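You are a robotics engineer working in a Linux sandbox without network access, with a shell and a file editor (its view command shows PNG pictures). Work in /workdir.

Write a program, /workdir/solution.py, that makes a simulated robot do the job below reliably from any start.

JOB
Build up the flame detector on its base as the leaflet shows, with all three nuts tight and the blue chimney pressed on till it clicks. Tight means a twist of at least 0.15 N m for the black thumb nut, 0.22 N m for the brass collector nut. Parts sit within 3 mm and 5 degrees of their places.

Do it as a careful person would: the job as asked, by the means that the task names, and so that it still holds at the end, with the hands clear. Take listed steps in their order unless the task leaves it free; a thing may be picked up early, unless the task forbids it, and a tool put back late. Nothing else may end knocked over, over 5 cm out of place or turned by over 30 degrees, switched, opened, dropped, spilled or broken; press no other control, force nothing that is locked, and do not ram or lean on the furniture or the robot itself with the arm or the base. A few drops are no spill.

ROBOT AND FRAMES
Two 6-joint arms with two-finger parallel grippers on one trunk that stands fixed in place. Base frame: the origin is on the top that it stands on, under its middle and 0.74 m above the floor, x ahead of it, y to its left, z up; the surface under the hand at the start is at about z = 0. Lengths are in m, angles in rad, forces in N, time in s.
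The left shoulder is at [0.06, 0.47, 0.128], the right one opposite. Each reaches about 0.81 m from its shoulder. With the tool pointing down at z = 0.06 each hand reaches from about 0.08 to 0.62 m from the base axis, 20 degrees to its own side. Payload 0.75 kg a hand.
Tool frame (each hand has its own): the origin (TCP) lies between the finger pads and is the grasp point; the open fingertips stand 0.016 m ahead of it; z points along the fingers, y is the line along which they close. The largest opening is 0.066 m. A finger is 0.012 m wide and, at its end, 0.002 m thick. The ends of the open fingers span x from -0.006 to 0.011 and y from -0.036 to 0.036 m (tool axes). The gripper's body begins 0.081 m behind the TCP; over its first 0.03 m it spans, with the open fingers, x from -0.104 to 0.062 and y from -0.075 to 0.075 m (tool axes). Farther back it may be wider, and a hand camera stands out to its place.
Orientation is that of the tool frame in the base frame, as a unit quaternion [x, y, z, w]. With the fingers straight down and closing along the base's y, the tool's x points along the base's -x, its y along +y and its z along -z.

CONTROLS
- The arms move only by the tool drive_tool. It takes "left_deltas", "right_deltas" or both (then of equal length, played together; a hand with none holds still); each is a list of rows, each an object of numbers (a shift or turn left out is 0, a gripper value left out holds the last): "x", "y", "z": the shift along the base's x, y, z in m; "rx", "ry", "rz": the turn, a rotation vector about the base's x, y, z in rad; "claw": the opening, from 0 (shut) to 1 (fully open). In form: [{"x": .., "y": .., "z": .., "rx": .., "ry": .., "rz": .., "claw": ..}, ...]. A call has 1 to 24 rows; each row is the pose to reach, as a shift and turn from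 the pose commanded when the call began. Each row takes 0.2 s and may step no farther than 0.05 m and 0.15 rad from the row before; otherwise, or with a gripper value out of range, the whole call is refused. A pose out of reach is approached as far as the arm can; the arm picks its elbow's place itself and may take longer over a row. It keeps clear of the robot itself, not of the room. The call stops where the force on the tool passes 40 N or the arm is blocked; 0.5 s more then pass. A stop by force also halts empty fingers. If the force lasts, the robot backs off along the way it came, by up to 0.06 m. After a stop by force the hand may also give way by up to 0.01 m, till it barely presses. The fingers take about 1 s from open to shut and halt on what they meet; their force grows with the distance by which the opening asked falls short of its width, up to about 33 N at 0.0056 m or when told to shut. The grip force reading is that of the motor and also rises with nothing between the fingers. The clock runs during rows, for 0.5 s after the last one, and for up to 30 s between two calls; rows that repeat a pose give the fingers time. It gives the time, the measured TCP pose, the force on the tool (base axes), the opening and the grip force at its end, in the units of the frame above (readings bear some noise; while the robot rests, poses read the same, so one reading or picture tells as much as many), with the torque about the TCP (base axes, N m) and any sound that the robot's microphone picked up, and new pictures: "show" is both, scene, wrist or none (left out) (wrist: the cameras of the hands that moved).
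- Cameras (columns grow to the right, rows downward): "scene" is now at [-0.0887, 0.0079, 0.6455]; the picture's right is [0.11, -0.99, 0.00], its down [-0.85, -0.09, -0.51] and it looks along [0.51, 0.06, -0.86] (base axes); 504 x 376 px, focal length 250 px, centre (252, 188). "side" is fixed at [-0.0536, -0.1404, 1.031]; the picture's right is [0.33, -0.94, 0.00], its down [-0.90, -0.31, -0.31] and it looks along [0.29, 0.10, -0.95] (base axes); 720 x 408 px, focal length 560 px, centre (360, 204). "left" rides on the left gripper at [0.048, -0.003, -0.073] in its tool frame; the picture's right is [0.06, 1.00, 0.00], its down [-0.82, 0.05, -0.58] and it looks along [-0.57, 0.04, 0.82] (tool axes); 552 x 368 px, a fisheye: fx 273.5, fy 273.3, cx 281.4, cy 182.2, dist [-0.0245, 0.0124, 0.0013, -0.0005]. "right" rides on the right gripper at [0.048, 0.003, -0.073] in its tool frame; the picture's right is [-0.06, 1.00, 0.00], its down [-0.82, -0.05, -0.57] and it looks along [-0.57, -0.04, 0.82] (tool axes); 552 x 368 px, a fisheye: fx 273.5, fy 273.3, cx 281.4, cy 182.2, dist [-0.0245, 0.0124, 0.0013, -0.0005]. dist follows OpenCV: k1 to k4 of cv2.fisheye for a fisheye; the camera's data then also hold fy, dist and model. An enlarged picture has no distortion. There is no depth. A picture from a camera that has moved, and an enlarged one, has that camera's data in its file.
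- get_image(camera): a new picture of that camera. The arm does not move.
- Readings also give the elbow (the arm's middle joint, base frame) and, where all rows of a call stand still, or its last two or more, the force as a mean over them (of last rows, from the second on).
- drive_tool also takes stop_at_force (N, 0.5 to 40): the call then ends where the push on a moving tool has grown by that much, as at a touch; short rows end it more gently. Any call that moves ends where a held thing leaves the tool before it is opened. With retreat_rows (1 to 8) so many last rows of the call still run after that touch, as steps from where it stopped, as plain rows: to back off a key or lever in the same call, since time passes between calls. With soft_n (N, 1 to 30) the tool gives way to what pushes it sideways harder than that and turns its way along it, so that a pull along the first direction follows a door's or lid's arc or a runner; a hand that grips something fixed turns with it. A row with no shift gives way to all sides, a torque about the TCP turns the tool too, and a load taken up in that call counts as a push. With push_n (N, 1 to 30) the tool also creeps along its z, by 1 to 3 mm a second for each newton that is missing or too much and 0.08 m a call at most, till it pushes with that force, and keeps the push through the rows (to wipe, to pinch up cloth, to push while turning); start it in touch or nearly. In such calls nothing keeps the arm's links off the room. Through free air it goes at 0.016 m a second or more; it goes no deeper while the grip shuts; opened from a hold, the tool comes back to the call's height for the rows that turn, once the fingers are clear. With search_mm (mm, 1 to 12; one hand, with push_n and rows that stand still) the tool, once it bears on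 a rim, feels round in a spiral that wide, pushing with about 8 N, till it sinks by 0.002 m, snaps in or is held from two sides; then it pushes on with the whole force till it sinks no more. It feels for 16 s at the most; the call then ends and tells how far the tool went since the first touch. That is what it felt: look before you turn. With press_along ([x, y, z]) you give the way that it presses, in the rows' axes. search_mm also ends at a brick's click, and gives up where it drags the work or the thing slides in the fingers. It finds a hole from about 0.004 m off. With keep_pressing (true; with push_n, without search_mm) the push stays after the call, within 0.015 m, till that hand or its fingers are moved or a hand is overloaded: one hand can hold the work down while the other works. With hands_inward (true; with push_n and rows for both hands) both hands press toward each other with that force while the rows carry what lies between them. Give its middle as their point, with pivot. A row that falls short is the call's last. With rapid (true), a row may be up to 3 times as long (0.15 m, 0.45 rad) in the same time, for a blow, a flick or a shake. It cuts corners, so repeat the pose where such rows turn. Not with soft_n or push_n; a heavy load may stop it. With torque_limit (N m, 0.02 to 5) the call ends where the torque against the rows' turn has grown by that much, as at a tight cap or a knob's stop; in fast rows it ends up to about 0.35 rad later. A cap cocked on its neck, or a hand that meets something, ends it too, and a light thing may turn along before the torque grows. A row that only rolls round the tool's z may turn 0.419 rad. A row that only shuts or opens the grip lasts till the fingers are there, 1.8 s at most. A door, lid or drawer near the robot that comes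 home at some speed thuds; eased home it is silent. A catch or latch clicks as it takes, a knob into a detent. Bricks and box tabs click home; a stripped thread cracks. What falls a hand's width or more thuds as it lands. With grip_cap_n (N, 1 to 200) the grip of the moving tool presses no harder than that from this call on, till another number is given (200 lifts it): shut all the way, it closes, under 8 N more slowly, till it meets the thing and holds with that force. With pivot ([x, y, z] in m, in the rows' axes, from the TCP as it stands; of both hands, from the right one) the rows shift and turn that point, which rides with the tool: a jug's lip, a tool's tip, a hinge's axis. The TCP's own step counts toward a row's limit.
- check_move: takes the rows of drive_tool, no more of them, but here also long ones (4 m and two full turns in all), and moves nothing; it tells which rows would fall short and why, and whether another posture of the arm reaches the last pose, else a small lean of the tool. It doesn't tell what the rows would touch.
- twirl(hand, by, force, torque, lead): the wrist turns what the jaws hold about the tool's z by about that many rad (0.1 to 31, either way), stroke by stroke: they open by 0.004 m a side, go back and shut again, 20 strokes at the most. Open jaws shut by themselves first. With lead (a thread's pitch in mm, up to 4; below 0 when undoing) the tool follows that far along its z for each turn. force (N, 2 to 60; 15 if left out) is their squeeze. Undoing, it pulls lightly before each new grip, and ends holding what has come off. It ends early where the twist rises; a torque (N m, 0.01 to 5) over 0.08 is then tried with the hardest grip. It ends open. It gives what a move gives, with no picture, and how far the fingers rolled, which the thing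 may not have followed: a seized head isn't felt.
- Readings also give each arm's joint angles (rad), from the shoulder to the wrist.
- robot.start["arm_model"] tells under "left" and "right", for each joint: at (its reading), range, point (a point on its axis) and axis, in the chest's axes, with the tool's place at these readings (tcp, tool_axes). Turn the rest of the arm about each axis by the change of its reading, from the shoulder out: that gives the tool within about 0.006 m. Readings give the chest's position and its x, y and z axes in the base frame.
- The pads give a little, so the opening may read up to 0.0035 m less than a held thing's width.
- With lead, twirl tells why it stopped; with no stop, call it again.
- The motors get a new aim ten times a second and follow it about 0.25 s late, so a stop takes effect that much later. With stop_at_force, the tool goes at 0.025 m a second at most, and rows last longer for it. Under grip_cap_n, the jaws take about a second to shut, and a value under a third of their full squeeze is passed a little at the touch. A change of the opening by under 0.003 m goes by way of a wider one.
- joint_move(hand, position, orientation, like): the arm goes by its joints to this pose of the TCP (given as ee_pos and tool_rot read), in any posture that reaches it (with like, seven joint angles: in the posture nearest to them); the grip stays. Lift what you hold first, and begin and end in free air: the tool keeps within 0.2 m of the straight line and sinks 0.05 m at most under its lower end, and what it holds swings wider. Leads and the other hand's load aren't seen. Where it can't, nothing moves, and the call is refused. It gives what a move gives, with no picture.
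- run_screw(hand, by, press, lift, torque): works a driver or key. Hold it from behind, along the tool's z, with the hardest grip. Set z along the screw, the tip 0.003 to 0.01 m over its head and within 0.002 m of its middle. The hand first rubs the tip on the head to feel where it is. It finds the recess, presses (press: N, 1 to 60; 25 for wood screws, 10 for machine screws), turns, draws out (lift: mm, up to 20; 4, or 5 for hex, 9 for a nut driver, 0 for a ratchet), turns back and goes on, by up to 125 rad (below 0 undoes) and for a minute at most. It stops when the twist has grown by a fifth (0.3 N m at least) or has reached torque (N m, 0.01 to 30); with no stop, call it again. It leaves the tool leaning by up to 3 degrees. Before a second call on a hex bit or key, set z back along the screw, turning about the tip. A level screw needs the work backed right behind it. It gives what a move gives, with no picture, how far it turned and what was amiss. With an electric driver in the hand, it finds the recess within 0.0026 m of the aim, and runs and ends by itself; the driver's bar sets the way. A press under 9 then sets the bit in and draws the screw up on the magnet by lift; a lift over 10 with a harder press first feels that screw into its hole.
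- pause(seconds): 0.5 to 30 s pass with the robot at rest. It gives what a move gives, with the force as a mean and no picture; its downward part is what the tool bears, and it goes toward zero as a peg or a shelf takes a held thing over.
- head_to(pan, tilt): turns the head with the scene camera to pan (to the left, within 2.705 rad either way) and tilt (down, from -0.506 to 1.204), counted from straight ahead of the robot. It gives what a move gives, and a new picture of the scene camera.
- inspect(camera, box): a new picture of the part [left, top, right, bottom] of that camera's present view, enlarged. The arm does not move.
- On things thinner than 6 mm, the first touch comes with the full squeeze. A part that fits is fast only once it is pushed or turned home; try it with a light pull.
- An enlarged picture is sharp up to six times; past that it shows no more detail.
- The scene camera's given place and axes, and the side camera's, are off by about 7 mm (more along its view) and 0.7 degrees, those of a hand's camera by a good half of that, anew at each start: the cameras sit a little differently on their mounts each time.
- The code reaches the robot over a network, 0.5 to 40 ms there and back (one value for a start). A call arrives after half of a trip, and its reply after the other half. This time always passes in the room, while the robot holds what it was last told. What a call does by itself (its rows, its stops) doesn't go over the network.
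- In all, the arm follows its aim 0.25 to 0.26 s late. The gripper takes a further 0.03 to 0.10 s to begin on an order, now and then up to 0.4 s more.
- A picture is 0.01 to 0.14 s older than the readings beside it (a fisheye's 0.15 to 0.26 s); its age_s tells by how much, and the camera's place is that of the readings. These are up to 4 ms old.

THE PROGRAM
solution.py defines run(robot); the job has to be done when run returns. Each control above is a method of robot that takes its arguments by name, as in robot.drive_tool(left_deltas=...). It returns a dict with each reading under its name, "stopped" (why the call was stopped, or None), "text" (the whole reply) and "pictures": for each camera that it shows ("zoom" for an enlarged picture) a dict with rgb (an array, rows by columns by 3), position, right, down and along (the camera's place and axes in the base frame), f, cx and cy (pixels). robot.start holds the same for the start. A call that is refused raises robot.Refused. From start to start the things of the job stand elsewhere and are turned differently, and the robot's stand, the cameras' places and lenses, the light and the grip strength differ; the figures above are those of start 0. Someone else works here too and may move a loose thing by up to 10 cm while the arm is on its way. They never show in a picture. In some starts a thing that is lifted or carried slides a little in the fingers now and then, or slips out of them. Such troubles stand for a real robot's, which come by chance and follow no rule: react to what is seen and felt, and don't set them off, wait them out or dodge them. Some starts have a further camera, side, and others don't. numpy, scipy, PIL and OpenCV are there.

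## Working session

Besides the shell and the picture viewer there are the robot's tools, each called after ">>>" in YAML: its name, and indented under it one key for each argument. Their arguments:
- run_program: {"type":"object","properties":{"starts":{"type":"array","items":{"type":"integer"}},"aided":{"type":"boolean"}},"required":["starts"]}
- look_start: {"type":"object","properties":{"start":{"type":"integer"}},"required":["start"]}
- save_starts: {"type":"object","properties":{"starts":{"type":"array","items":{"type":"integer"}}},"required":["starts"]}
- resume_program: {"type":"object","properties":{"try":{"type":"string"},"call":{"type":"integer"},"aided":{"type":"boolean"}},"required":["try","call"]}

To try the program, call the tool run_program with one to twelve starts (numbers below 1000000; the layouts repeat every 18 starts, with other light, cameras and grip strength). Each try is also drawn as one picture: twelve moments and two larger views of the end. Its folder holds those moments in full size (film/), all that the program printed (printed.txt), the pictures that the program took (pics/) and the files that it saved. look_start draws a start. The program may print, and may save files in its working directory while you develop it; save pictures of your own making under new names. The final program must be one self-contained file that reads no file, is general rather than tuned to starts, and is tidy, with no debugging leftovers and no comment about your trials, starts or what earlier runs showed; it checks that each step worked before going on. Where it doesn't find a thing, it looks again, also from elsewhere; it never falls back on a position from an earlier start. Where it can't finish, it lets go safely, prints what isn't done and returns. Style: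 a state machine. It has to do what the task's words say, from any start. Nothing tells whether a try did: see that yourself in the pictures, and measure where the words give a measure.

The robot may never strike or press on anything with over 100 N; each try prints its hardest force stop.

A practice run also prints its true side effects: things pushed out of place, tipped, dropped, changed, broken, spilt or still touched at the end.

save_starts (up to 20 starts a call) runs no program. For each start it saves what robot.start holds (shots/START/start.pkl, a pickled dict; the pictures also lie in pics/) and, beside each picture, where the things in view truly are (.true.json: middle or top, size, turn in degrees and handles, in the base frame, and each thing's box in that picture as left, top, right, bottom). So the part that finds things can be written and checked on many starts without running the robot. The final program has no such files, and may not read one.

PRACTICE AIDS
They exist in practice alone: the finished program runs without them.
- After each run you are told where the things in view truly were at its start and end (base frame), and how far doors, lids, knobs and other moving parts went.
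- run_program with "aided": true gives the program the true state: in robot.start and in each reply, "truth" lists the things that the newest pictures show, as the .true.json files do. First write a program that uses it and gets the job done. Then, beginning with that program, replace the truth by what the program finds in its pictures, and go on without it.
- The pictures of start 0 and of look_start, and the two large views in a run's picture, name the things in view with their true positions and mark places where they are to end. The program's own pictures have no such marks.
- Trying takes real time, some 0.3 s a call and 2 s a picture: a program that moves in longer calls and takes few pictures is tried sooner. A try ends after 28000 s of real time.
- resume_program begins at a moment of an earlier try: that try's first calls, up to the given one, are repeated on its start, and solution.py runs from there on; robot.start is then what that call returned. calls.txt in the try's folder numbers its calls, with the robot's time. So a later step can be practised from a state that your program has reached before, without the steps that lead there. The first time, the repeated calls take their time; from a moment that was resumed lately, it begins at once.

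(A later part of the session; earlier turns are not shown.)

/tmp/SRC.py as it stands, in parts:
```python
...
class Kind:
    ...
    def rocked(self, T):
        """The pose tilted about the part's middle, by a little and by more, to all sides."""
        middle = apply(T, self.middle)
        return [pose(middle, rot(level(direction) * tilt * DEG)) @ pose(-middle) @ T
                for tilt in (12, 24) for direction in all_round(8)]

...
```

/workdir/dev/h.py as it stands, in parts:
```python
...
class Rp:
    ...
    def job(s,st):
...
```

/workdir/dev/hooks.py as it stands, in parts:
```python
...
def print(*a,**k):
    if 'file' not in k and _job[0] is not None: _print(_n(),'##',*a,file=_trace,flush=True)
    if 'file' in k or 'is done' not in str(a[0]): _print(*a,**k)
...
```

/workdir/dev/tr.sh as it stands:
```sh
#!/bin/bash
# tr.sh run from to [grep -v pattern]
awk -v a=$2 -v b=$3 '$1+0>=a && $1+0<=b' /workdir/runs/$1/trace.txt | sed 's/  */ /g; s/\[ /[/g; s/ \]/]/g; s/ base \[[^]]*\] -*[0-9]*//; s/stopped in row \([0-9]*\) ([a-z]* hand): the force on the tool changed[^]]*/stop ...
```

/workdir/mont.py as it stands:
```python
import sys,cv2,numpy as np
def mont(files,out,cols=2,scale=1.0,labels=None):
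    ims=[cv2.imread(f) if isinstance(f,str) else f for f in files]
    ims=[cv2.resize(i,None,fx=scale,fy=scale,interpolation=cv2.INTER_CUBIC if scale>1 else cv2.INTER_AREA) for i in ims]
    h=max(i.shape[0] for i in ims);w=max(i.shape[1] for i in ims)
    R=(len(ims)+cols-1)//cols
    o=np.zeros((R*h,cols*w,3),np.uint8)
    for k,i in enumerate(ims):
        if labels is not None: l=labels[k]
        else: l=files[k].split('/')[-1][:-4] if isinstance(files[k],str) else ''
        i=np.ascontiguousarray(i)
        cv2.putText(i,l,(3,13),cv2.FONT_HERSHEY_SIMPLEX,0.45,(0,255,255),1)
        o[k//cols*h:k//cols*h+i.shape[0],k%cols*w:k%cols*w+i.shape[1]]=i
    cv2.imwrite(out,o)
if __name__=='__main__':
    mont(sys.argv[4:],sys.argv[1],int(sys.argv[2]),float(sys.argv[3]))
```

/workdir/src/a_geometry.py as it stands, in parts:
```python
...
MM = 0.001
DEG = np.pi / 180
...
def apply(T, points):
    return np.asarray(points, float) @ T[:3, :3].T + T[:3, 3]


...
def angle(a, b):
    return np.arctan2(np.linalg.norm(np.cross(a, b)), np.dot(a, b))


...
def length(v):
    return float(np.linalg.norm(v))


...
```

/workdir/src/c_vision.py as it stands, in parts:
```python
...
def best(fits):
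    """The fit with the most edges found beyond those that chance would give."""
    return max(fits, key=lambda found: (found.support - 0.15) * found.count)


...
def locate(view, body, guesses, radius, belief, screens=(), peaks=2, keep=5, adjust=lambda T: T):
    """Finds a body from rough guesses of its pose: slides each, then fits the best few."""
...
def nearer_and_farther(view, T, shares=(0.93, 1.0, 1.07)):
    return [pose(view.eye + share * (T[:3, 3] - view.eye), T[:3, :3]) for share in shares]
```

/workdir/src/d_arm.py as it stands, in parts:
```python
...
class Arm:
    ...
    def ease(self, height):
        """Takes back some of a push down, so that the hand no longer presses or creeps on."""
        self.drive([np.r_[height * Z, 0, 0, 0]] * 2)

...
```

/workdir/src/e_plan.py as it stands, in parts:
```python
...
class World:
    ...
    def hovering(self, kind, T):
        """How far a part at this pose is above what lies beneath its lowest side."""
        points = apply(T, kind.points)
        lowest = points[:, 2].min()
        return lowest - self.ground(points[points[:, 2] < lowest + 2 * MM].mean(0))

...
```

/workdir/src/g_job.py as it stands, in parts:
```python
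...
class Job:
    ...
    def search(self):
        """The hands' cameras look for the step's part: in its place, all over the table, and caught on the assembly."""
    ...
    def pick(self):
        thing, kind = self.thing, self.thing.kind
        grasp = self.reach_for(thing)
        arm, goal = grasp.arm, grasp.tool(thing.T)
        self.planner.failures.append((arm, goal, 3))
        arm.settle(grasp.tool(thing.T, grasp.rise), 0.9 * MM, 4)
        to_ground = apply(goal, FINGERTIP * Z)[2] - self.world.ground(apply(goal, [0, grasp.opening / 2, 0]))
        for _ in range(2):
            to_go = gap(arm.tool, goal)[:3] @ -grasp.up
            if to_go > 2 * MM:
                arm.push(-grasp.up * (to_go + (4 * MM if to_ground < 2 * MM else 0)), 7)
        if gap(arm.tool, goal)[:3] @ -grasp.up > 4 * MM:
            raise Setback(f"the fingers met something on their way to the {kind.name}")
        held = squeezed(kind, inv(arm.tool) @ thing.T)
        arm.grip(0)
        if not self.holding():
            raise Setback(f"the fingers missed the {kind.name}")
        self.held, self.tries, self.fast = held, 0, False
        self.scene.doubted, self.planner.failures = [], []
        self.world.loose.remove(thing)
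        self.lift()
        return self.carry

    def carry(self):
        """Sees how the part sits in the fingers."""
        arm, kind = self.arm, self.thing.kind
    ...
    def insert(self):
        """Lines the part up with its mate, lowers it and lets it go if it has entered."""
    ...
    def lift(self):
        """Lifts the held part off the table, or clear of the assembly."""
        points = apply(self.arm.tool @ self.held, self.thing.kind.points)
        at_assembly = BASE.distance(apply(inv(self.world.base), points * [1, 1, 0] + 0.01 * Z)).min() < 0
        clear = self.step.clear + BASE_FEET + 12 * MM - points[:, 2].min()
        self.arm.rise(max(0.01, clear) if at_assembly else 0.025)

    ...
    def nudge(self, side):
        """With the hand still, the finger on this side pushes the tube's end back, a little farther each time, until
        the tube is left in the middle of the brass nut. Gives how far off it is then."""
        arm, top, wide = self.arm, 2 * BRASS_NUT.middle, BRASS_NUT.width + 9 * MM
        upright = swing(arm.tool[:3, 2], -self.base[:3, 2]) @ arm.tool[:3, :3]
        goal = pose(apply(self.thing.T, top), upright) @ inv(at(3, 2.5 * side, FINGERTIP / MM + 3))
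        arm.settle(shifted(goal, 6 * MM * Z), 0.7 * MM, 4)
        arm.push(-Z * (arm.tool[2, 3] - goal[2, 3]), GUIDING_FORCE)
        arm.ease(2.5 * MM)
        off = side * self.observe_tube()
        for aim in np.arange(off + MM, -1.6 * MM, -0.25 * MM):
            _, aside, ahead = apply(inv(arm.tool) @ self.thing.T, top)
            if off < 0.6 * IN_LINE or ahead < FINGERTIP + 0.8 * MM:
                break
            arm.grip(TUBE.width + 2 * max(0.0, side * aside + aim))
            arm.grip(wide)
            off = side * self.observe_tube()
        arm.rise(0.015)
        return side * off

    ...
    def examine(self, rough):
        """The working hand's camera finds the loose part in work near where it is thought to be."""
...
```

```bash
cd /workdir; W=200 dev/tr.sh 021_start103 405 500 "grip|roll"; echo; W=200 dev/tr.sh 021_start106 805 835 "grip|roll"
```

```text
407 settle calls 3 miss [0.2 -0.5 -1.9] [-0.1 0 0.1]
408 push [0 -0.1 -9.9] went [0.2 0.2 -9] F [0.2 1 7.1] w 20.0 
412 obs [0.55, 0.6, (0.52, 0.59)] p [-0.2 1.2 90.2] tilt 0.2 yaw 15.3 change [0 0 0] [0 -0.1 0] 
414 rise 26 went [-0.6 -2 22.5] w 29.1
415 == CHECK 5 right t 889.3
419 placed [0.56, 0.59, (0.51, 0.63)] p [-0.2 1.1 90.1] tilt 0.3 yaw 0.0 
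419 ## Step 6 is done: the white insulator is in its place.
419 == CHOOSE 6 right t 889.3
419 plan 0.7 right lean 12 tool [-0.15, -0.15, -0.98] open 27 cpu 0.3
422 exam collector tube True 0.58 mid [212.2 -393.1 54] tilt 180 moved [9.6 7.7 21.7]
422 == PICK 6 right t 900.8
422 plan 17.5 right lean 130 tool [-0.19, 0.74, -0.65] open 27 cpu 0.8
423 GUARD right hand would fall short: row 22, 23, 24 (row 22: the arm would meet the robot's body; short by 0.012 m and 0.0 rad; no clear posture reaches the l wall 3.2
423 plan 18.1 right lean 130 tool [-0.54, 0.54, -0.65] open 27 cpu 0.7
424 GUARD right hand would fall short: row 24 (row 24: the arm would meet the robot's body; short by 0.012 m and 0.0 rad; another posture of the arm reaches the wall 0.8
424 plan 18.2 right lean 130 tool [0.55, -0.54, -0.64] open 27 cpu 0.8
425 GUARD right hand would fall short: row 22, 23, 24 (row 22: the arm would meet the robot's body; short by 0.008 m and 0.0 rad; no clear posture reaches the l wall 0.8
425 plan inf cpu 0.6
425 ## Step 7: no hand can get at the collector tube.
425 == RECOVER 6 right t 900.8
427 rise 40 went [-4.1 -3.2 38.8] w 66.0
427 == SURVEY 6 right t 910.2
438 parts nut [355 -210 23] 17? chim [373 -115 14] 1? insu [125 -329 6] 2? tube [203 -401 32] 0?
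438 == CHOOSE 6 right t 919.7
438 plan 0.7 right lean 12 tool [-0.15, -0.15, -0.98] open 27 cpu 0.3
440 exam collector tube True 0.60 mid [212.7 -392.5 54.2] tilt 180 moved [10.1 8.3 22]
440 == PICK 6 right t 929.6
440 plan inf cpu 0.5
440 ## Step 7: no hand can get at the collector tube.
440 == RECOVER 6 right t 929.6
442 rise 40 went [-3.7 -1.1 39.2] w 66.0
442 == SURVEY 6 right t 936.5
452 parts nut [355 -210 23] 17? chim [373 -115 14] 1? insu [125 -329 6] 2? tube [203 -401 32] 1?
452 == CHOOSE 6 right t 941.0
452 plan 0.7 right lean 12 tool [-0.19, -0.11, -0.98] open 27 cpu 0.3
454 exam collector tube True 0.38 mid [214.3 -392.1 35.9] tilt 7 moved [11.6 8.7 3.6]
454 == PICK 6 right t 950.4
454 plan 0.7 right lean 12 tool [0.09, 0.04, -0.99] open 27 cpu 0.2
457 exam collector tube True 0.38 mid [213.3 -392.2 39.2] tilt 3 moved [1.6 0.9 -0.8]
458 settle calls 1 miss [0.1 -0.2 -0.4] [0.1 -0.3 -0.1]
459 push [0 0 -26.5] went [-0.4 1.2 -27.7] F [1.2 0.9 2.2] w 27.4 
461 rise 25 went [-3.4 -2.5 23.3] w 10.4
461 == CARRY 6 right t 966.8
462 in hand 0.47 held [-1.2 -0.2 6.8] axis [-10.6 -0.7] change [-3.9 0.5 0.2] [-0.7 -0.9 0.2] w 10.4
462 == HOVER 6 right t 966.8
469 obs [0.64, 0.63, (0.64, 0.62)] p [9.2 5.7 121.3] tilt 4.0 yaw -179.9 change [-2.5 -0.3 -1.2] [0.4 -4.3 0] 
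469 == INSERT 6 right t 978.5
470 settle calls 1 miss [0 0.2 -0.8] [0 -0.1 0]
474 obs [0.62, 0.65, (0.63, 0.6)] p [-0.2 0.6 106.5] tilt 0.0 yaw -179.9 change [0 -0.1 0] [0.1 0 0] 
476 settle calls 2 miss [0.1 0.4 -0.6] [-0.1 0.2 -0.1]
477 push [0.2 -0.6 -42.6] went [-0.1 0.8 -40.6] F [3.9 8.6 0.4] w 10.4 
481 obs [0.57, 0.59, (0.55, 0.63)] p [-0.9 1.1 64.6] tilt 0.9 yaw -180.0 change [-0.1 -0.1 0] [0.1 -0.1 0] 
483 rise 42 went [-2.1 -4.1 67.9] w 20.3
484 == CHECK 6 right t 1009.3
488 placed [0.58, 0.6, (0.55, 0.66)] p [-1.3 0.2 64.6] tilt 0.3 yaw 0.1 
488 ## Step 7 is done: the collector tube is in its place.
488 == CHOOSE 7 right t 1009.3
488 plan 1.2 right lean 12 tool [0.01, -0.23, -0.97] open 37 cpu 0.3
491 exam white insulator True 0.79 mid [133.6 -321.3 15.1] tilt 0 moved [8.4 7.7 8.9]
491 == PICK 7 right t 1022.6
491 plan 0.7 right lean 12 tool [-0.05, -0.21, -0.98] open 37 cpu 0.2
494 exam white insulator True 0.65 mid [134.2 -319 12.8] tilt 1 moved [0.7 2.4 -2.3]
496 settle calls 2 miss [1 -0.1 0.2] [0.2 -0.3 0]
497 push [0.1 0 -11.1] went [1.2 1.2 -11.2] F [-0.7 0.3 2.8] w 36.9 
499 rise 25 went [-1.2 -4.6 26.6] w 20.1
499 == CARRY 7 right t 1040.3
500 in hand 0.54 held [1.9 -0.1 13.7] axis [12.3 0.2] change [-1.4 -0.1 0.5] [0.2 -0.2 0.1] w 20.1
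500 == HOVER 7 right t 1040.3

806 exam blue chimney False 0.16 mid [186.7 -226.7 30.2] tilt 32 moved [31.8 7.7 16.2]
808 exam blue chimney True 0.33 mid [171.9 -249.1 48.7] tilt 85 moved [17 -14.7 34.6]
808 == PICK 9 right t 1491.7
808 plan 3.1 right lean 36 tool [0.75, -0.0, -0.66] open 35 cpu 0.3
811 exam blue chimney False 0.04 mid [175.7 -247.1 50.1] tilt 85 moved [3.8 1.9 1.4]
812 exam blue chimney True 0.34 mid [191.2 -262.7 32.1] tilt 75 moved [19.3 -13.7 -16.6]
812 plan 2.5 right lean 36 tool [-0.62, 0.0, -0.78] open 35 cpu 0.3
816 exam blue chimney False 0.03 mid [198.1 -264.9 30.8] tilt 75 moved [6.8 -2.2 -1.3]
817 exam blue chimney False 0.15 mid [198.5 -277.2 15.7] tilt 82 moved [7.2 -14.4 -16.5]
817 ## Step 10: the blue chimney is not where it was seen.
817 == RECOVER 9 right t 1513.9
819 rise 40 went [-2.7 -1.4 40.9] w 43.0
819 == SURVEY 9 right t 1521.6
830 parts chim [153 -172 14] 0?
830 == CHOOSE 9 right t 1531.9
830 plan 0.6 right lean 12 tool [0.11, 0.18, -0.98] open 35 cpu 0.5
832 exam blue chimney True 0.71 mid [155.2 -168.6 15.5] tilt 0 moved [2.4 2.9 1.3]
832 == PICK 9 right t 1542.8
832 plan 0.6 right lean 12 tool [0.15, 0.15, -0.98] open 35 cpu 0.5
835 exam blue chimney True 0.72 mid [155.3 -168.8 15.5] tilt 0 moved [0.1 -0.2 0]
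```

```bash
cd /workdir; python3 dev/heard.py 020_start103 020_start106; W=200 dev/tr.sh 021_start109 740 804 "grip|roll" | sed 's/raw y [^ ]* //; s/sup [^ ]* [^ ]*//' | tail -22;  W=200 dev/tr.sh 021_start109 942 955 "grip|roll" | sed 's/raw y [^ ]* //; s/sup [^ ]* [^ ]*//' ; W=200 dev/tr.sh 021_start109 1012 1034; sed -n 95,135p src/b_parts.py; cd runs/021_start103; python3 ../../mont.py /tmp/m.png 4 1 0422_exam.jpg 0440_exam.jpg 0454_exam.jpg 0457_exam.jpg
```

```text
020_start103 [(809, 'snap'), (811, 'pop'), (832, 'snap'), (834, 'pop'), (848, 'snap'), (849, 'pop'), (1037, 'snap')]
020_start106 [(677, 'snap'), (679, 'pop'), (697, 'snap'), (699, 'pop'), (711, 'snap'), (712, 'pop'), (913, 'snap'), (915, 'pop'), (933, 'snap'), (935, 'pop'), (947, 'snap'), (948, 'pop'), (1073, 'snap')]
751 tube off -0.78 x -0.23 xy [0.75, -0.32] above 6.9  top in tool [1.8 -3 18.2]
754 tube off -0.57 x -0.22 xy [0.58, -0.19] above 6.9  top in tool [1.7 -3 18.2]
757 tube off -0.57 x -0.23 xy [0.59, -0.18] above 6.9  top in tool [1.7 -3 18.1]
760 tube off -0.13 x -0.24 xy [0.25, 0.1] above 6.9  top in tool [1.7 -3 18]
763 tube off -0.08 x -0.20 xy [0.19, 0.11] above 7.0  top in tool [1.7 -3 17.9]
766 tube off 0.07 x -0.22 xy [0.09, 0.21] above 7.0  top in tool [1.7 -3 17.8]
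769 tube off 0.17 x -0.26 xy [0.03, 0.3] above 6.9  top in tool [1.8 -3 17.8]
772 tube off 0.17 x -0.26 xy [0.03, 0.31] above 6.9  top in tool [1.7 -2.9 17.6]
775 tube off 0.17 x -0.25 xy [0.03, 0.3] above 6.9  top in tool [1.8 -3 17.6]
778 tube off 0.16 x -0.26 xy [0.04, 0.3] above 6.9  top in tool [1.7 -3 17.5]
779 rise 15 went [-0.1 -1 16.6] w 46.6
780 tube off 0.16 x -0.25 xy [0.04, 0.3] above 6.9  top in tool [0.8 -2.8 34.3]
783 settle calls 3 miss [-0.2 0.1 -0.3] [0.2 0.1 0.2]
784 push [0 0 -6.3] went [-0.3 0.1 -6.3] F [0.7 0.4 1.6] w 46.6 
786 tube off 0.18 x -0.22 xy [-0.0, 0.28] above 7.0  top in tool [2.6 2.9 18.6]
789 tube off 0.18 x -0.24 xy [0.02, 0.3] above 7.0  top in tool [1.3 1.7 16.6]
790 rise 15 went [0 -0.9 14.3] w 47.1
796 placed [0.54, 0.65, (0.53, 0.6)] p [0.3 0.2 87.9] tilt 0.4 yaw -0.1 
797 tube off -0.18 x -0.27 xy [-0.1, 0.3] above 6.9  top in tool [0.2 -1.3 44.5]
803 placed [0.54, 0.63, (0.51, 0.58)] p [0.3 0.2 88] tilt 0.4 yaw -0.1 
804 tube off 0.17 x -0.25 xy [0.03, 0.3] above 6.9  top in tool [0.2 -0.3 34.2]
804 == SCREW 8 right t 1421.0
942 == CENTRE 8 right t 1734.3
947 placed [0.55, 0.61, (0.52, 0.57)] p [0.3 0.2 89] tilt 0.5 yaw -0.2 
948 tube off -0.17 x -0.26 xy [-0.09, 0.3] above 5.8  top in tool [1.3 -1.2 31]
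954 placed [0.55, 0.64, (0.52, 0.58)] p [0.4 0.2 89.1] tilt 0.3 yaw -0.0 
955 tube off 0.18 x -0.23 xy [0.02, 0.28] above 5.8  top in tool [0 0.2 34]
955 == SCREW 8 right t 1748.0
1012 obs [0.54, 0.61, (0.58, 0.59)] p [4.9 3.2 161.4] tilt 2.8 yaw -15.5 change [0 0 0] [0 0 0] 
1012 == INSERT 9 right t 1875.5
1013 settle calls 1 miss [0 0 -0.3] [-0.1 -0.2 0]
1017 obs [0.52, 0.62, (0.55, 0.6)] p [0.4 0.1 133] tilt 0.2 yaw -15.5 change [0 0 0] [0 0 0] 
1020 settle calls 3 miss [-0.3 0.6 1.7] [0.3 -0.2 0.2]
1021 push [-0.1 -0.1 -11.8] went [-0.7 0.7 -10.3] F [1.8 2.5 4.6] w 19.0 
1025 obs [0.52, 0.61, (0.55, 0.6)] p [-0.3 0.4 120.9] tilt 0.3 yaw -15.5 change [0 0 0] [0 0.1 0] 
1025 == PRESS 9 right t 1903.6
1026 push [0 0 -5] went [0.2 -0.1 -0.7] F [1 0 13.1] w 19.0 ['heard: snap'] 
1029 rise 38 went [-0.6 -1 35.4] w 27.7
1030 == CHECK 9 right t 1919.1
1034 placed [0.54, 0.62, (0.56, 0.64)] p [0.1 0.1 119.9] tilt 0.4 yaw -0.0 
1034 ## Step 10 is done: the blue chimney is in its place.
1034 == FINISH 10 right t 1919.1
    Prism(rectangle(-23, 23, -58, 58), 0, 2, STUD_HOLES + [(0, 0, 8.75)], foot_shows=False)),
    width=46, grip_at=1, depths=(6, 1), flats=(0, np.pi), keyed=True, two_ended=True)
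HOUSING = Kind("detector housing", STEEL, Body(
    Prism(rectangle(-23, 23, -58, 58), 0, 5, STUD_HOLES),
    Turned([(9.5, 5, 0), (15, 5), (15, 51), (14, 52), (11.8, 52), (11.2, 51.2), (11.2, 48), (9.5, 48)]),
    Screen(Prism(rectangle(-32, -12, -5, 5), 17, 30))),
    width=30, grip_at=42, depths=(8, 5), keyed=True)
THUMB_NUT = Kind("black thumb nut", BLACK, Body(
    Turned([(3, 0), (7, 0), (7, 4, 0), (10.9, 4), (10.9, 13.5, 0), (10.43, 14), (4.3, 14), (3.05, 14)])),
    width=21.6, grip_at=9.5, depths=(4,), aside=0)
INSULATOR = Kind("white insulator", WHITE, Body(
    Turned([(7.1, 0), (10.4, 0), (10.8, 0.4), (10.8, 11.6), (10.4, 12), (7.1, 12), (6.3, 11.2), (6.3, 0.8)])),
    width=21.6, grip_at=8.5, depths=(3,), two_ended=True)
TUBE = Kind("collector tube", STEEL, Body(
    Turned([(4.8, 0, 0), (6, 0.6), (6, 37.5, 0), (10.5, 37.5), (10.5, 39.5), (6, 39.5), (6, 64.2), (5.4, 65),
            (4.8, 65)])),
    width=12, grip_at=52, depths=(8, 4))
TUBE_END = Body(Turned([(4.8, -10, 0), (6, -10, 0), (6, -0.8), (5.4, 0), (4.8, 0)]))
BRASS_NUT = Kind("brass collector nut", YELLOW, Body(
    Turned([(15.4, 0), (18, 0), (18, 14.5, 0), (18.9, 14.6), (18.9, 33.5, 0), (18, 34), (7.2, 34), (7.2, 30),
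            (15.4, 30, 0)])),
    width=38, grip_at=25, depths=(7,), aside=0)
CHIMNEY = Kind("blue chimney", BLUE, Body(
    Turned([(6.3, 0), (12, 0), (12, 4), (10, 6), (10, 27.5), (9.5, 28), (6.3, 28)])),
    width=20, grip_at=17, depths=(7, 4))


class Step:
    """A step of the leaflet. Heights over the base: of the part's seat, of where it may be let go, of where it meets
    its mate (the part of an earlier step, or the base) and of where it is clear of all that stands beneath it.
    A twist or a click makes it fast. The nut that clamps the tube leaves the tube's end standing clear."""

    def __init__(self, kind, seat, let_go, entry, clear=0, mate=None, place=(0, 0), twist=0.0, clicks=False,
                 clamps=False):
        self.kind, self.mate, self.twist, self.clicks, self.clamps = kind, mate, twist, clicks, clamps
        self.seat, self.let_go = at(*place, seat), let_go * MM
        self.entry, self.clear = entry * MM, max(clear, entry) * MM

    def raised(self, z):
        return pose([*self.seat[:2, 3], z])
```

View /tmp/m.png

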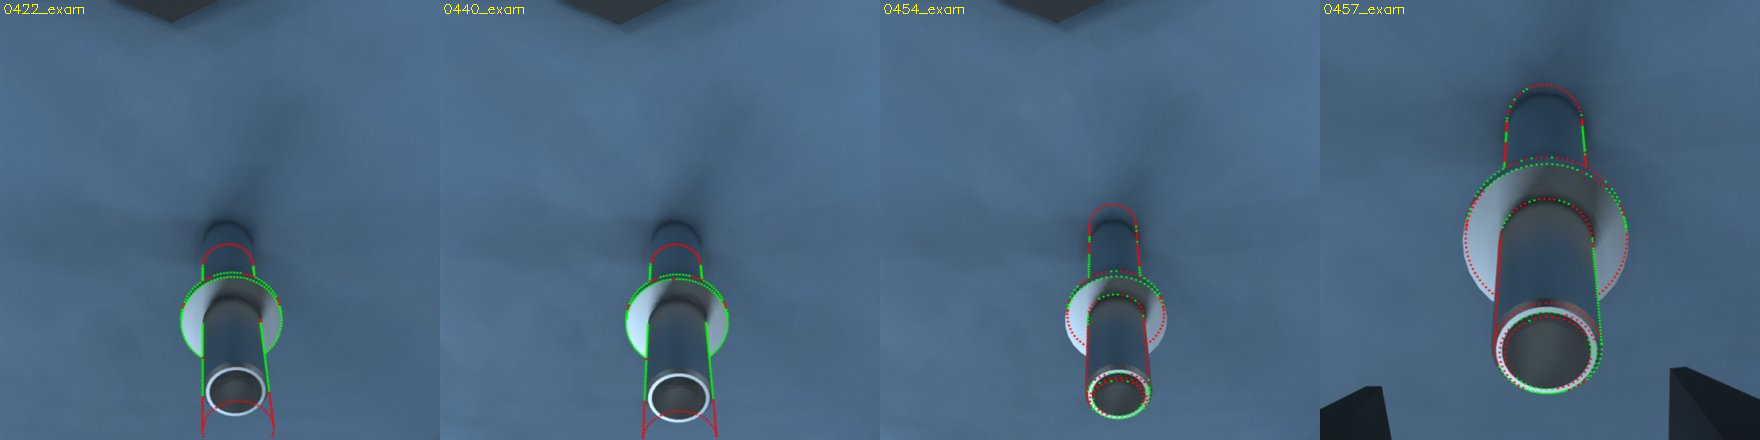

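```bash
cd /workdir; sed -n 1,92p src/b_parts.py; sed -n '/^def slide/,$p' src/c_vision.py; grep -n "def rested" -A16 src/e_plan.py; cat dev/h.py
```

```text
# ---------------------------------------------------------------------------
# The things of the job (mm; each stands on its origin with z up, as it is fitted)
# ---------------------------------------------------------------------------

STUDS = [(8, -48), (8, 48)]
STUD_HOLES = [(x, y, 3.75) for x, y in STUDS]
STUD = Turned([(0, 40), (3, 40), (3, 55), (2, 56), (0, 56)])
GAS_FITTING = Screen(Prism(rectangle(-43, -20, -6, 6), 16, 30))
BASE = Body(Prism(rectangle(-45, 45, -80, 80), 0, 10), Prism(rectangle(-25, 25, -60, 60), 10, 40),
            Turned([(3.3, 40, 0), (8, 40), (8, 47.6), (7.6, 48), (4.3, 48), (3.3, 47)]),
            *[(STUD, at(x, y)) for x, y in STUDS], (GAS_FITTING, at(0, 28)), (GAS_FITTING, at(0, -28)))
BASE_FEET = 4 * MM

BOARD = Prism(rectangle(-80, 80, -110, 110), 0, 10)
HOUSING_BOARD = Body(BOARD, (cylinder(8, 10, 25), at(0, -75)), Screen(Prism(rectangle(-54, -18, -12, 88), 10, 18)))
COLLECTOR_BOARD = Body(BOARD, (cylinder(11, 10, 32), at(42, 69)))
BOARD_RIM = Body(*[Prism(rectangle(*span), 0, 10) for span in (
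    (-80, -79, -110, 110), (79, 80, -110, 110), (-80, 80, -110, -109), (-80, 80, 109, 110))])
BOARD_LABEL = Prism(rectangle(-79, -61, -80, 48), 9, 10)

POLE = Body(cylinder(55, 0, 6), cylinder(44, 0, 30), (cylinder(28, 0, 560), at(R=about_y(-15 * DEG))))
FOOT_PLATE = [107 * level(a + np.pi / 8)[:2] for a in all_round(8)]
ARM_FOOT = Body(Prism(FOOT_PLATE, 0, 7), Turned([(0, 7), (80, 7), (80, 17), (60, 30), (60, 170), (0, 170)]),
                Prism(rectangle(-260, -60, -62, 62), 0, 60))


# Colours, as ranges of three logarithms: brightness against the picture's usual, red to green, and green to blue.
RED = (-9, 9), (0.4, 9), (-9, 9)
YELLOW = (-9, 9), (-9, 0.4), (0.35, 9)
BLUE = (-9, 9), (-9, -0.2), (-9, -0.28)
BLACK = (-9, -0.2), (-0.25, 0.35), (-0.25, 0.35)
WHITE = (0.22, 9), (-0.15, 0.15), (-0.2, 0.2)
STEEL = (-9, 9), (-0.3, 0.3), (-0.3, 0.3)


class Kind:
    """A sort of part. The fingers take it where it is width wide, at the height grip_at, with their tips one of the
    depths past that point and the point this far aside of the tool's axis. Flats are the headings of its flat sides."""

    def __init__(self, name, colour, body, width, grip_at, depths, aside=2, flats=(), keyed=False, two_ended=False):
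        self.name, self.colour, self.body = name, colour, body
        self.flats, self.keyed, self.two_ended = np.array(flats), keyed, two_ended
        self.width, self.aside, self.depths = width * MM, aside * MM, np.array(depths) * MM
        self.waist = grip_at * MM * Z
        self.points = body.edges(-np.ones(3), 4 * MM)[0]
        low, high = self.points.min(0), self.points.max(0)
        self.middle, self.radius = (low + high) / 2, length(high - low) / 2
        self.end_over_end = pose(2 * self.middle[2] * Z, np.diag([1.0, -1.0, -1.0]))

    def off_flat(self, direction):
        """The turn from this heading to the nearest flat side."""
        return min(wrap(self.flats - direction), key=abs, default=0.0)

    def upright(self, T):
        """The same pose, with the upper end of a two-ended part called its top."""
        return T @ self.end_over_end if self.two_ended and T[2, 2] < -0.3 else T

    def spins(self, T):
        """The pose turned about the part's axis in the ways that look nearly, but not quite, the same."""
        turns = (0, 180) if self.keyed else (0, -10, 10, -20, 20, 30) if len(self.flats) else (0,)
        return [T @ pose(R=about_z(turn * DEG)) for turn in turns]

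    def rocked(self, T):
        """The pose tilted about the part's middle, by a little and by more, to all sides."""
        middle = apply(T, self.middle)
        return [pose(middle, rot(level(direction) * tilt * DEG)) @ pose(-middle) @ T
                for tilt in (12, 24) for direction in all_round(8)]

    def posed(self, middle, tilt, direction, spin=0.0):
        """The pose with its middle here and its axis tilted towards the direction."""
        R = about_z(direction) @ about_y(tilt) @ about_z(spin)
        return pose(middle - R @ self.middle, R)

    def ways_to_lie(self, middle):
        """Poses in which the part may have come to rest: on an end, on its side, or leaning on an edge."""
        if self.keyed:
            return [self.posed(middle, tilt, direction) for direction in all_round(36)
                    for tilt in ((0,) if self.two_ended else (0, 105 * DEG, -105 * DEG))]
        ends = [self.posed(middle, tilt, 0) for tilt in ((0,) if self.two_ended else (0, np.pi))]
        tilts = (40, 90) if self.two_ended else (25, 55, 82, 98)
        count = 30 if self.radius > 2 * self.width else 12
        return [U for T in ends for U in self.spins(T)] + [
            self.posed(middle, tilt * DEG, direction, np.pi / 2) for tilt in tilts for direction in all_round(count)]


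JET = Kind("flame jet", STEEL, Body(
    Turned([(0, 0.8), (3, 0.8), (3, 20, 0), (0, 20)]), Prism(hexagon(5.54), 20, 31),
    Hull([(*corner, z) for z, radius in ((31, 5.54), (31.5, 5)) for corner in hexagon(radius)],
         [(6 + k, 6 + (k + 1) % 6) for k in range(6)]),
    Turned([(0, 31), (2, 31.5), (1.2, 36, 0), (1.2, 40), (0, 40)])),
def slide(view, body, T, radius, screens=(), peaks=1):
    """Slides the body's outline over the picture, up to radius (m) sideways.
    Gives the best places as (score, pose)."""
    _, pixels, normals = outline(view, body, T, screens, clip=False)
    if len(pixels) < 12:
        return []
    depth = view.depth(T[:3, 3])
    shrink = int(np.clip(np.ptp(pixels, axis=0).max() / 45, 1, 6))
    field = view.directions(shrink)
    reach = int(radius * view.f / depth / shrink) + 1
    cells = np.round((pixels + 0.5) / shrink - 0.5).astype(int)
    low, high = cells.min(0), cells.max(0) + 1
    if (high - low).max() > 600:
        return []
    stencil = np.zeros((*(high - low)[::-1], 2), np.float32)
    doubled = np.c_[normals[:, 0] ** 2 - normals[:, 1] ** 2, 2 * normals[:, 0] * normals[:, 1]]
    np.add.at(stencil, (cells[:, 1] - low[1], cells[:, 0] - low[0]), doubled / len(cells))
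    window = cv2.warpAffine(field, np.c_[np.eye(2), reach - low], tuple(high - low + 2 * reach),
                            flags=cv2.INTER_NEAREST)
    scores = cv2.matchTemplate(window, stencil, cv2.TM_CCORR)
    found = []
    for _ in range(peaks):
        _, score, _, place = cv2.minMaxLoc(scores)
        cv2.circle(scores, place, max(3, int((high - low).min() / 5)), -1, -1)
        pixel = view.project(T[:3, 3]) + (np.array(place) - reach) * shrink
        ray, old = view.ray(pixel), T[:3, 3] - view.eye
        found.append((score, pose(view.eye + unit(ray) * np.linalg.norm(old), T[:3, :3])))
    return found


def locate(view, body, guesses, radius, belief, screens=(), peaks=2, keep=5, adjust=lambda T: T):
    """Finds a body from rough guesses of its pose: slides each, then fits the best few."""
    hits = sorted((hit for T in guesses for hit in slide(view, body, T, radius, screens, peaks)),
                  key=lambda hit: -hit[0])
    fits = []
    for start in [adjust(T) for _, T in hits[:keep]]:
        rough = fit([view], body, start, belief, screens, (12, 8, 6, 4, 3))
        fits.append(fit([view], body, rough.T, belief, screens, (3, 2, 2), start))
    return best(fits + [Fit(guesses[0])])


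def nearer_and_farther(view, T, shares=(0.93, 1.0, 1.07)):
    return [pose(view.eye + share * (T[:3, 3] - view.eye), T[:3, :3]) for share in shares]
67:    def rested(self, kind, T, eye):
68-        """The pose moved along the line of sight until the part lies on something."""
69-        for _ in range(2):
70-            ray = apply(T, kind.middle) - eye
71-            T = shifted(T, -ray * self.hovering(kind, T) / ray[2])
72-        return T
73-
74-    def spare(self, points, margins, without=None):
75-        """The least room that these points have beyond their margins."""
76-        least = min(ROOMY, (np.minimum(points[:, 2], self.backdrop.distance(points)) - margins).min())
77-        solids = [(body, T, T[:2, 3], 0.14) for body, T in self.robot + self.fixtures()]
78-        solids += [(thing.kind.body, thing.T, thing.middle[:2], thing.kind.radius)
79-                   for thing in self.loose if thing is not without]
80-        for body, T, centre, radius in solids:
81-            near = np.hypot(*(points[:, :2] - centre).T) < radius + margins + ROOMY
82-            if body is not POLE:
83-                near &= points[:, 2] < 0.19
"""harness: rebuilds a Job at a state dumped by the hooks"""
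exec(open('/workdir/dev/lib.py').read())
sys.path.insert(0,'/workdir/dev')
from data import load
class Rp:
    class Refused(Exception): pass
    def __init__(s,run):
        s.run=run; s.LOG=pickle.load(open(f'/workdir/runs/{run}/log.pkl','rb')); s.FILES={(o['i'],o['kind']):o['file'] for o in load(run)}; s.i=0; s.start=s.reply(0)
        s.states=pickle.load(open(f'/workdir/runs/{run}/states.pkl','rb'))
    def reply(s,i):
        r=dict(s.LOG[i][2]); r['pictures']={c:dict(p,rgb=cv2.imread(s.FILES[i,c])[:,:,::-1].copy()) for c,p in r['pictures'].items()}; return r
    def inspect(s,camera,box):
        c=[]; i=s.i+1
        while i<len(s.LOG) and s.LOG[i][0]=='inspect':
            if s.LOG[i][1]['camera']==camera: c.append(i)
            i+=1
        s.end=max(c); return s.reply(min(c,key=lambda i:np.abs(np.array(s.LOG[i][1]['box'])-box).sum()))
    def job(s,st):
        j=Job(s); s.i=st['i']; th=lambda t:None if t is None else Thing(KINDS[t[0]],t[1].copy(),t[2]); w=j.world
        for a,d in zip(j.arms,st['arms']): a.__dict__.update(d)
        if st['side']=='right': j.arm,j.other=j.other,j.arm
        j.other.link,j.base,w.base,j.held,j.fast,j.tries,j.calibrated=st['link'] if st['link'].ndim==1 else apply(st['link'],st['wbase'][:3,3])-st['wbase'][:3,3],st['base'],st['wbase'],st['held'],st['fast'],st['tries'],True
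        w.fitted=[th(t) for t in st['fitted']]; w.loose=[th(t) for t in st['loose']]; j.thing=th(st['thing'])
        for t in w.loose:
            if j.thing and t.kind is j.thing.kind and np.allclose(t.T,j.thing.T): j.thing=t
        w.boards=[(HOUSING_BOARD if h else COLLECTOR_BOARD,T) for h,T in st['boards']]; w.backdrop=Backdrop(*st['backdrop']); j.scene.correction=st['corr']; return j
    def at(s,i,what):
        return min([st for st in s.states if st['what'].startswith(what) and st['i']<=i],key=lambda st:i-st['i'])
    def truth(s,name,near,i=None):
        for i in range(i or s.end,-1,-1):
            p=[t for t in s.LOG[i][2].get('truth') or [] if t['name']==name]
            if p: t=min(p,key=lambda t:length(np.array(t['centre'])-near)); return np.array(t['centre']),t['yaw'],t['tilt']
def draw(view,items,screens=()):
    im=view.rgb[:,:,::-1].copy()
    for k,(body,T) in enumerate(items):
        _,px,n=outline(view,body,T,[*screens,*items[:k],*items[k+1:]],step=5)
        if len(px)==0: continue
        off,cl=nearest_edges(view,px,n,2)
        for p,o,c in zip(px,off,cl): cv2.circle(im,(int(p[0]*16),int(p[1]*16)),12,(0,255,0) if c>0.4 and abs(o)<1 else (0,0,255),-1,cv2.LINE_AA,4)
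    return im
def sheet(ims,cols=4,size=360):
    ims=[cv2.resize(i,(size,size),interpolation=cv2.INTER_AREA) for i in ims]; ims+=[ims[0]*0]*(-len(ims)%cols)
    cv2.imwrite('/tmp/m.png',np.vstack([np.hstack(ims[i:i+cols]) for i in range(0,len(ims),cols)]))
```

```bash
cd /workdir; python3 - <<'E'
import sys,re
sys.path.insert(0,'/workdir/dev'); from ed import *
sub('g_job.py','''            for _ in range(2):
                guesses = [U for T in kind.rocked(found.T) for U in nearer_and_farther(view, T)]
''','''            guesses = nearer_and_farther(view, thing.T, (0.86, 0.93, 1, 1.07))
            found = best([found, locate(view, kind.body, guesses, 16 * MM, belief, screens, 1)])
            for _ in range(2):
                guesses = [U for T in kind.rocked(found.T) for U in nearer_and_farther(view, T)]
''')
sub('g_job.py','arm.ease(2.5 * MM)','arm.ease(4 * MM)')
sub('g_job.py','''        self.world.loose.remove(thing)
        self.lift()
        return self.carry
''','''        self.world.loose.remove(thing)
        self.sounds.clear()
        self.lift()
        self.in_line |= "pop" in self.sounds        # a chimney that pops as it is lifted was on, its click unheard
        return self.carry
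''')
E
cat > dev/t_exam.py <<'E'
exec(open('/workdir/dev/h.py').read())
import re,time
np.set_printoptions(precision=1,suppress=True)
_shows=shows; K={}
def shows(view,kind,found,hand): K['f']=found; return _shows(view,kind,found,hand)
for run in sys.argv[1:]:
    R=Rp(run); tr=open(f'/workdir/runs/{run}/trace.txt').read().split('\n')
    S=R.states
    for k,st in enumerate(S):
        if st['what']!='examine1': continue
        j=R.job(st); t0=time.time(); seen=j.examine(True); f=K['f']; old=S[k+1]['thing'][1]
        kind=j.thing.kind
        d=(apply(j.thing.T,kind.middle)-apply(old,kind.middle))/MM; a=angle(j.thing.T[:3,2],old[:3,2])/DEG
        was=[l for l in tr if l.startswith('%d exam'%(st['i']+1))]; was=re.search(r'(True|False) (\S+)',was[0]).groups() if was else None
        if length(d)>1.5 or a>3 or str(seen)!=was[0] or f.support<0.45: print(run,st['i'],kind.name,seen,'%.2f'%f.support,'was',was,d,'%.0f'%a,'hover %.0f'%(j.world.hovering(kind,f.T)/MM),flush=True)
E
export OMP_NUM_THREADS=1; (timeout 560 python3 dev/t_exam.py 021_start103 021_start106 020_start100 020_start101 020_start102 020_start103 020_start104 > /tmp/a.txt 2>&1 &  timeout 560 python3 dev/t_exam.py 021_start107 021_start109 020_start105 020_start106 020_start107 020_start108 020_start109 > /tmp/b.txt 2>&1; wait); cat /tmp/a.txt /tmp/b.txt
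```

```text
021_start103 421 collector tube True 0.73 was ('True', '0.58') [  0.1   0.  -11.5] 180 hover 10
021_start103 439 collector tube True 0.74 was ('True', '0.60') [  0.1  -0.  -11.5] 180 hover 10
021_start103 453 collector tube True 0.55 was ('True', '0.38') [0.5 0.1 3.1] 5 hover 11
021_start106 34 flame jet True 0.50 was ('True', '0.50') [-0.7  0.1  1.8] 0 hover 1
021_start106 805 blue chimney False 0.16 was ('False', '0.16') [0. 0. 0.] 0 hover 2
021_start106 807 blue chimney True 0.33 was ('True', '0.33') [0. 0. 0.] 0 hover 25
021_start106 811 blue chimney True 0.34 was ('True', '0.34') [0. 0. 0.] 0 hover 7
021_start106 816 blue chimney False 0.18 was ('False', '0.15') [0. 0. 0.] 0 hover 1
020_start100 427 white insulator True 0.41 was ('True', '0.41') [0. 0. 0.] 0 hover -6
020_start109 455 white insulator False 0.20 was ('False', '0.20') [0. 0. 0.] 0 hover -24
020_start109 462 white insulator True 0.45 was ('True', '0.23') [0. 0. 0.] 0 hover -8
020_start109 467 white insulator False 0.15 was ('False', '0.15') [0. 0. 0.] 0 hover -41
```

```bash
cd /workdir/runs/021_start106; python3 ../../mont.py /tmp/m.png 5 0.8 0806_exam.jpg 0808_exam.jpg 0811_exam.jpg 0812_exam.jpg 0832_exam.jpg; cd /workdir; grep -n "def shows" -A16 src/*.py; grep -n "^SEEN\|^SURE\|^LIKELY" src/*.py
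```

```text
src/f_scene.py:81:def shows(view, kind, found, hand):
src/f_scene.py-82-    """Whether a fit has found its part. The gasket's outline is much like the block's, so its colour must show too."""
src/f_scene.py-83-    if kind is not GASKET:
src/f_scene.py-84-        return found.support > SEEN
src/f_scene.py-85-    inside = view.covered(kind.body, found.T) & ~view.covered(*hand)
src/f_scene.py-86-    return found.support > SEEN and (view.coloured(kind.colour) & inside).sum() > 0.55 * inside.sum()
src/f_scene.py-87-
src/f_scene.py-88-
src/f_scene.py-89-def patches(view, world, kind, pixels):
src/f_scene.py-90-    """The places round which there are most of these pixels, for parts of this kind."""
src/f_scene.py-91-    size = int(1.3 * kind.radius * view.f / view.depth(view.on_level(view.size / 2, 0.02))) | 1
src/f_scene.py-92-    heat = cv2.GaussianBlur((pixels & grown(view.sharp(), size // 8)).astype(np.float32), (0, 0), size / 3)
src/f_scene.py-93-    for _ in range(9):
src/f_scene.py-94-        _, warmth, _, pixel = cv2.minMaxLoc(heat)
src/f_scene.py-95-        if warmth > 0.04:
src/f_scene.py-96-            cv2.circle(heat, pixel, size * 4 // 5, 0, -1)
src/f_scene.py-97-            yield world.met(view.eye, view.ray(pixel), kind.middle[2])
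src/f_scene.py:14:LIKELY, SEEN, SURE = 0.2, 0.3, 0.5
src/g_job.py:17:SURE_SURPLUS = 0.24
```

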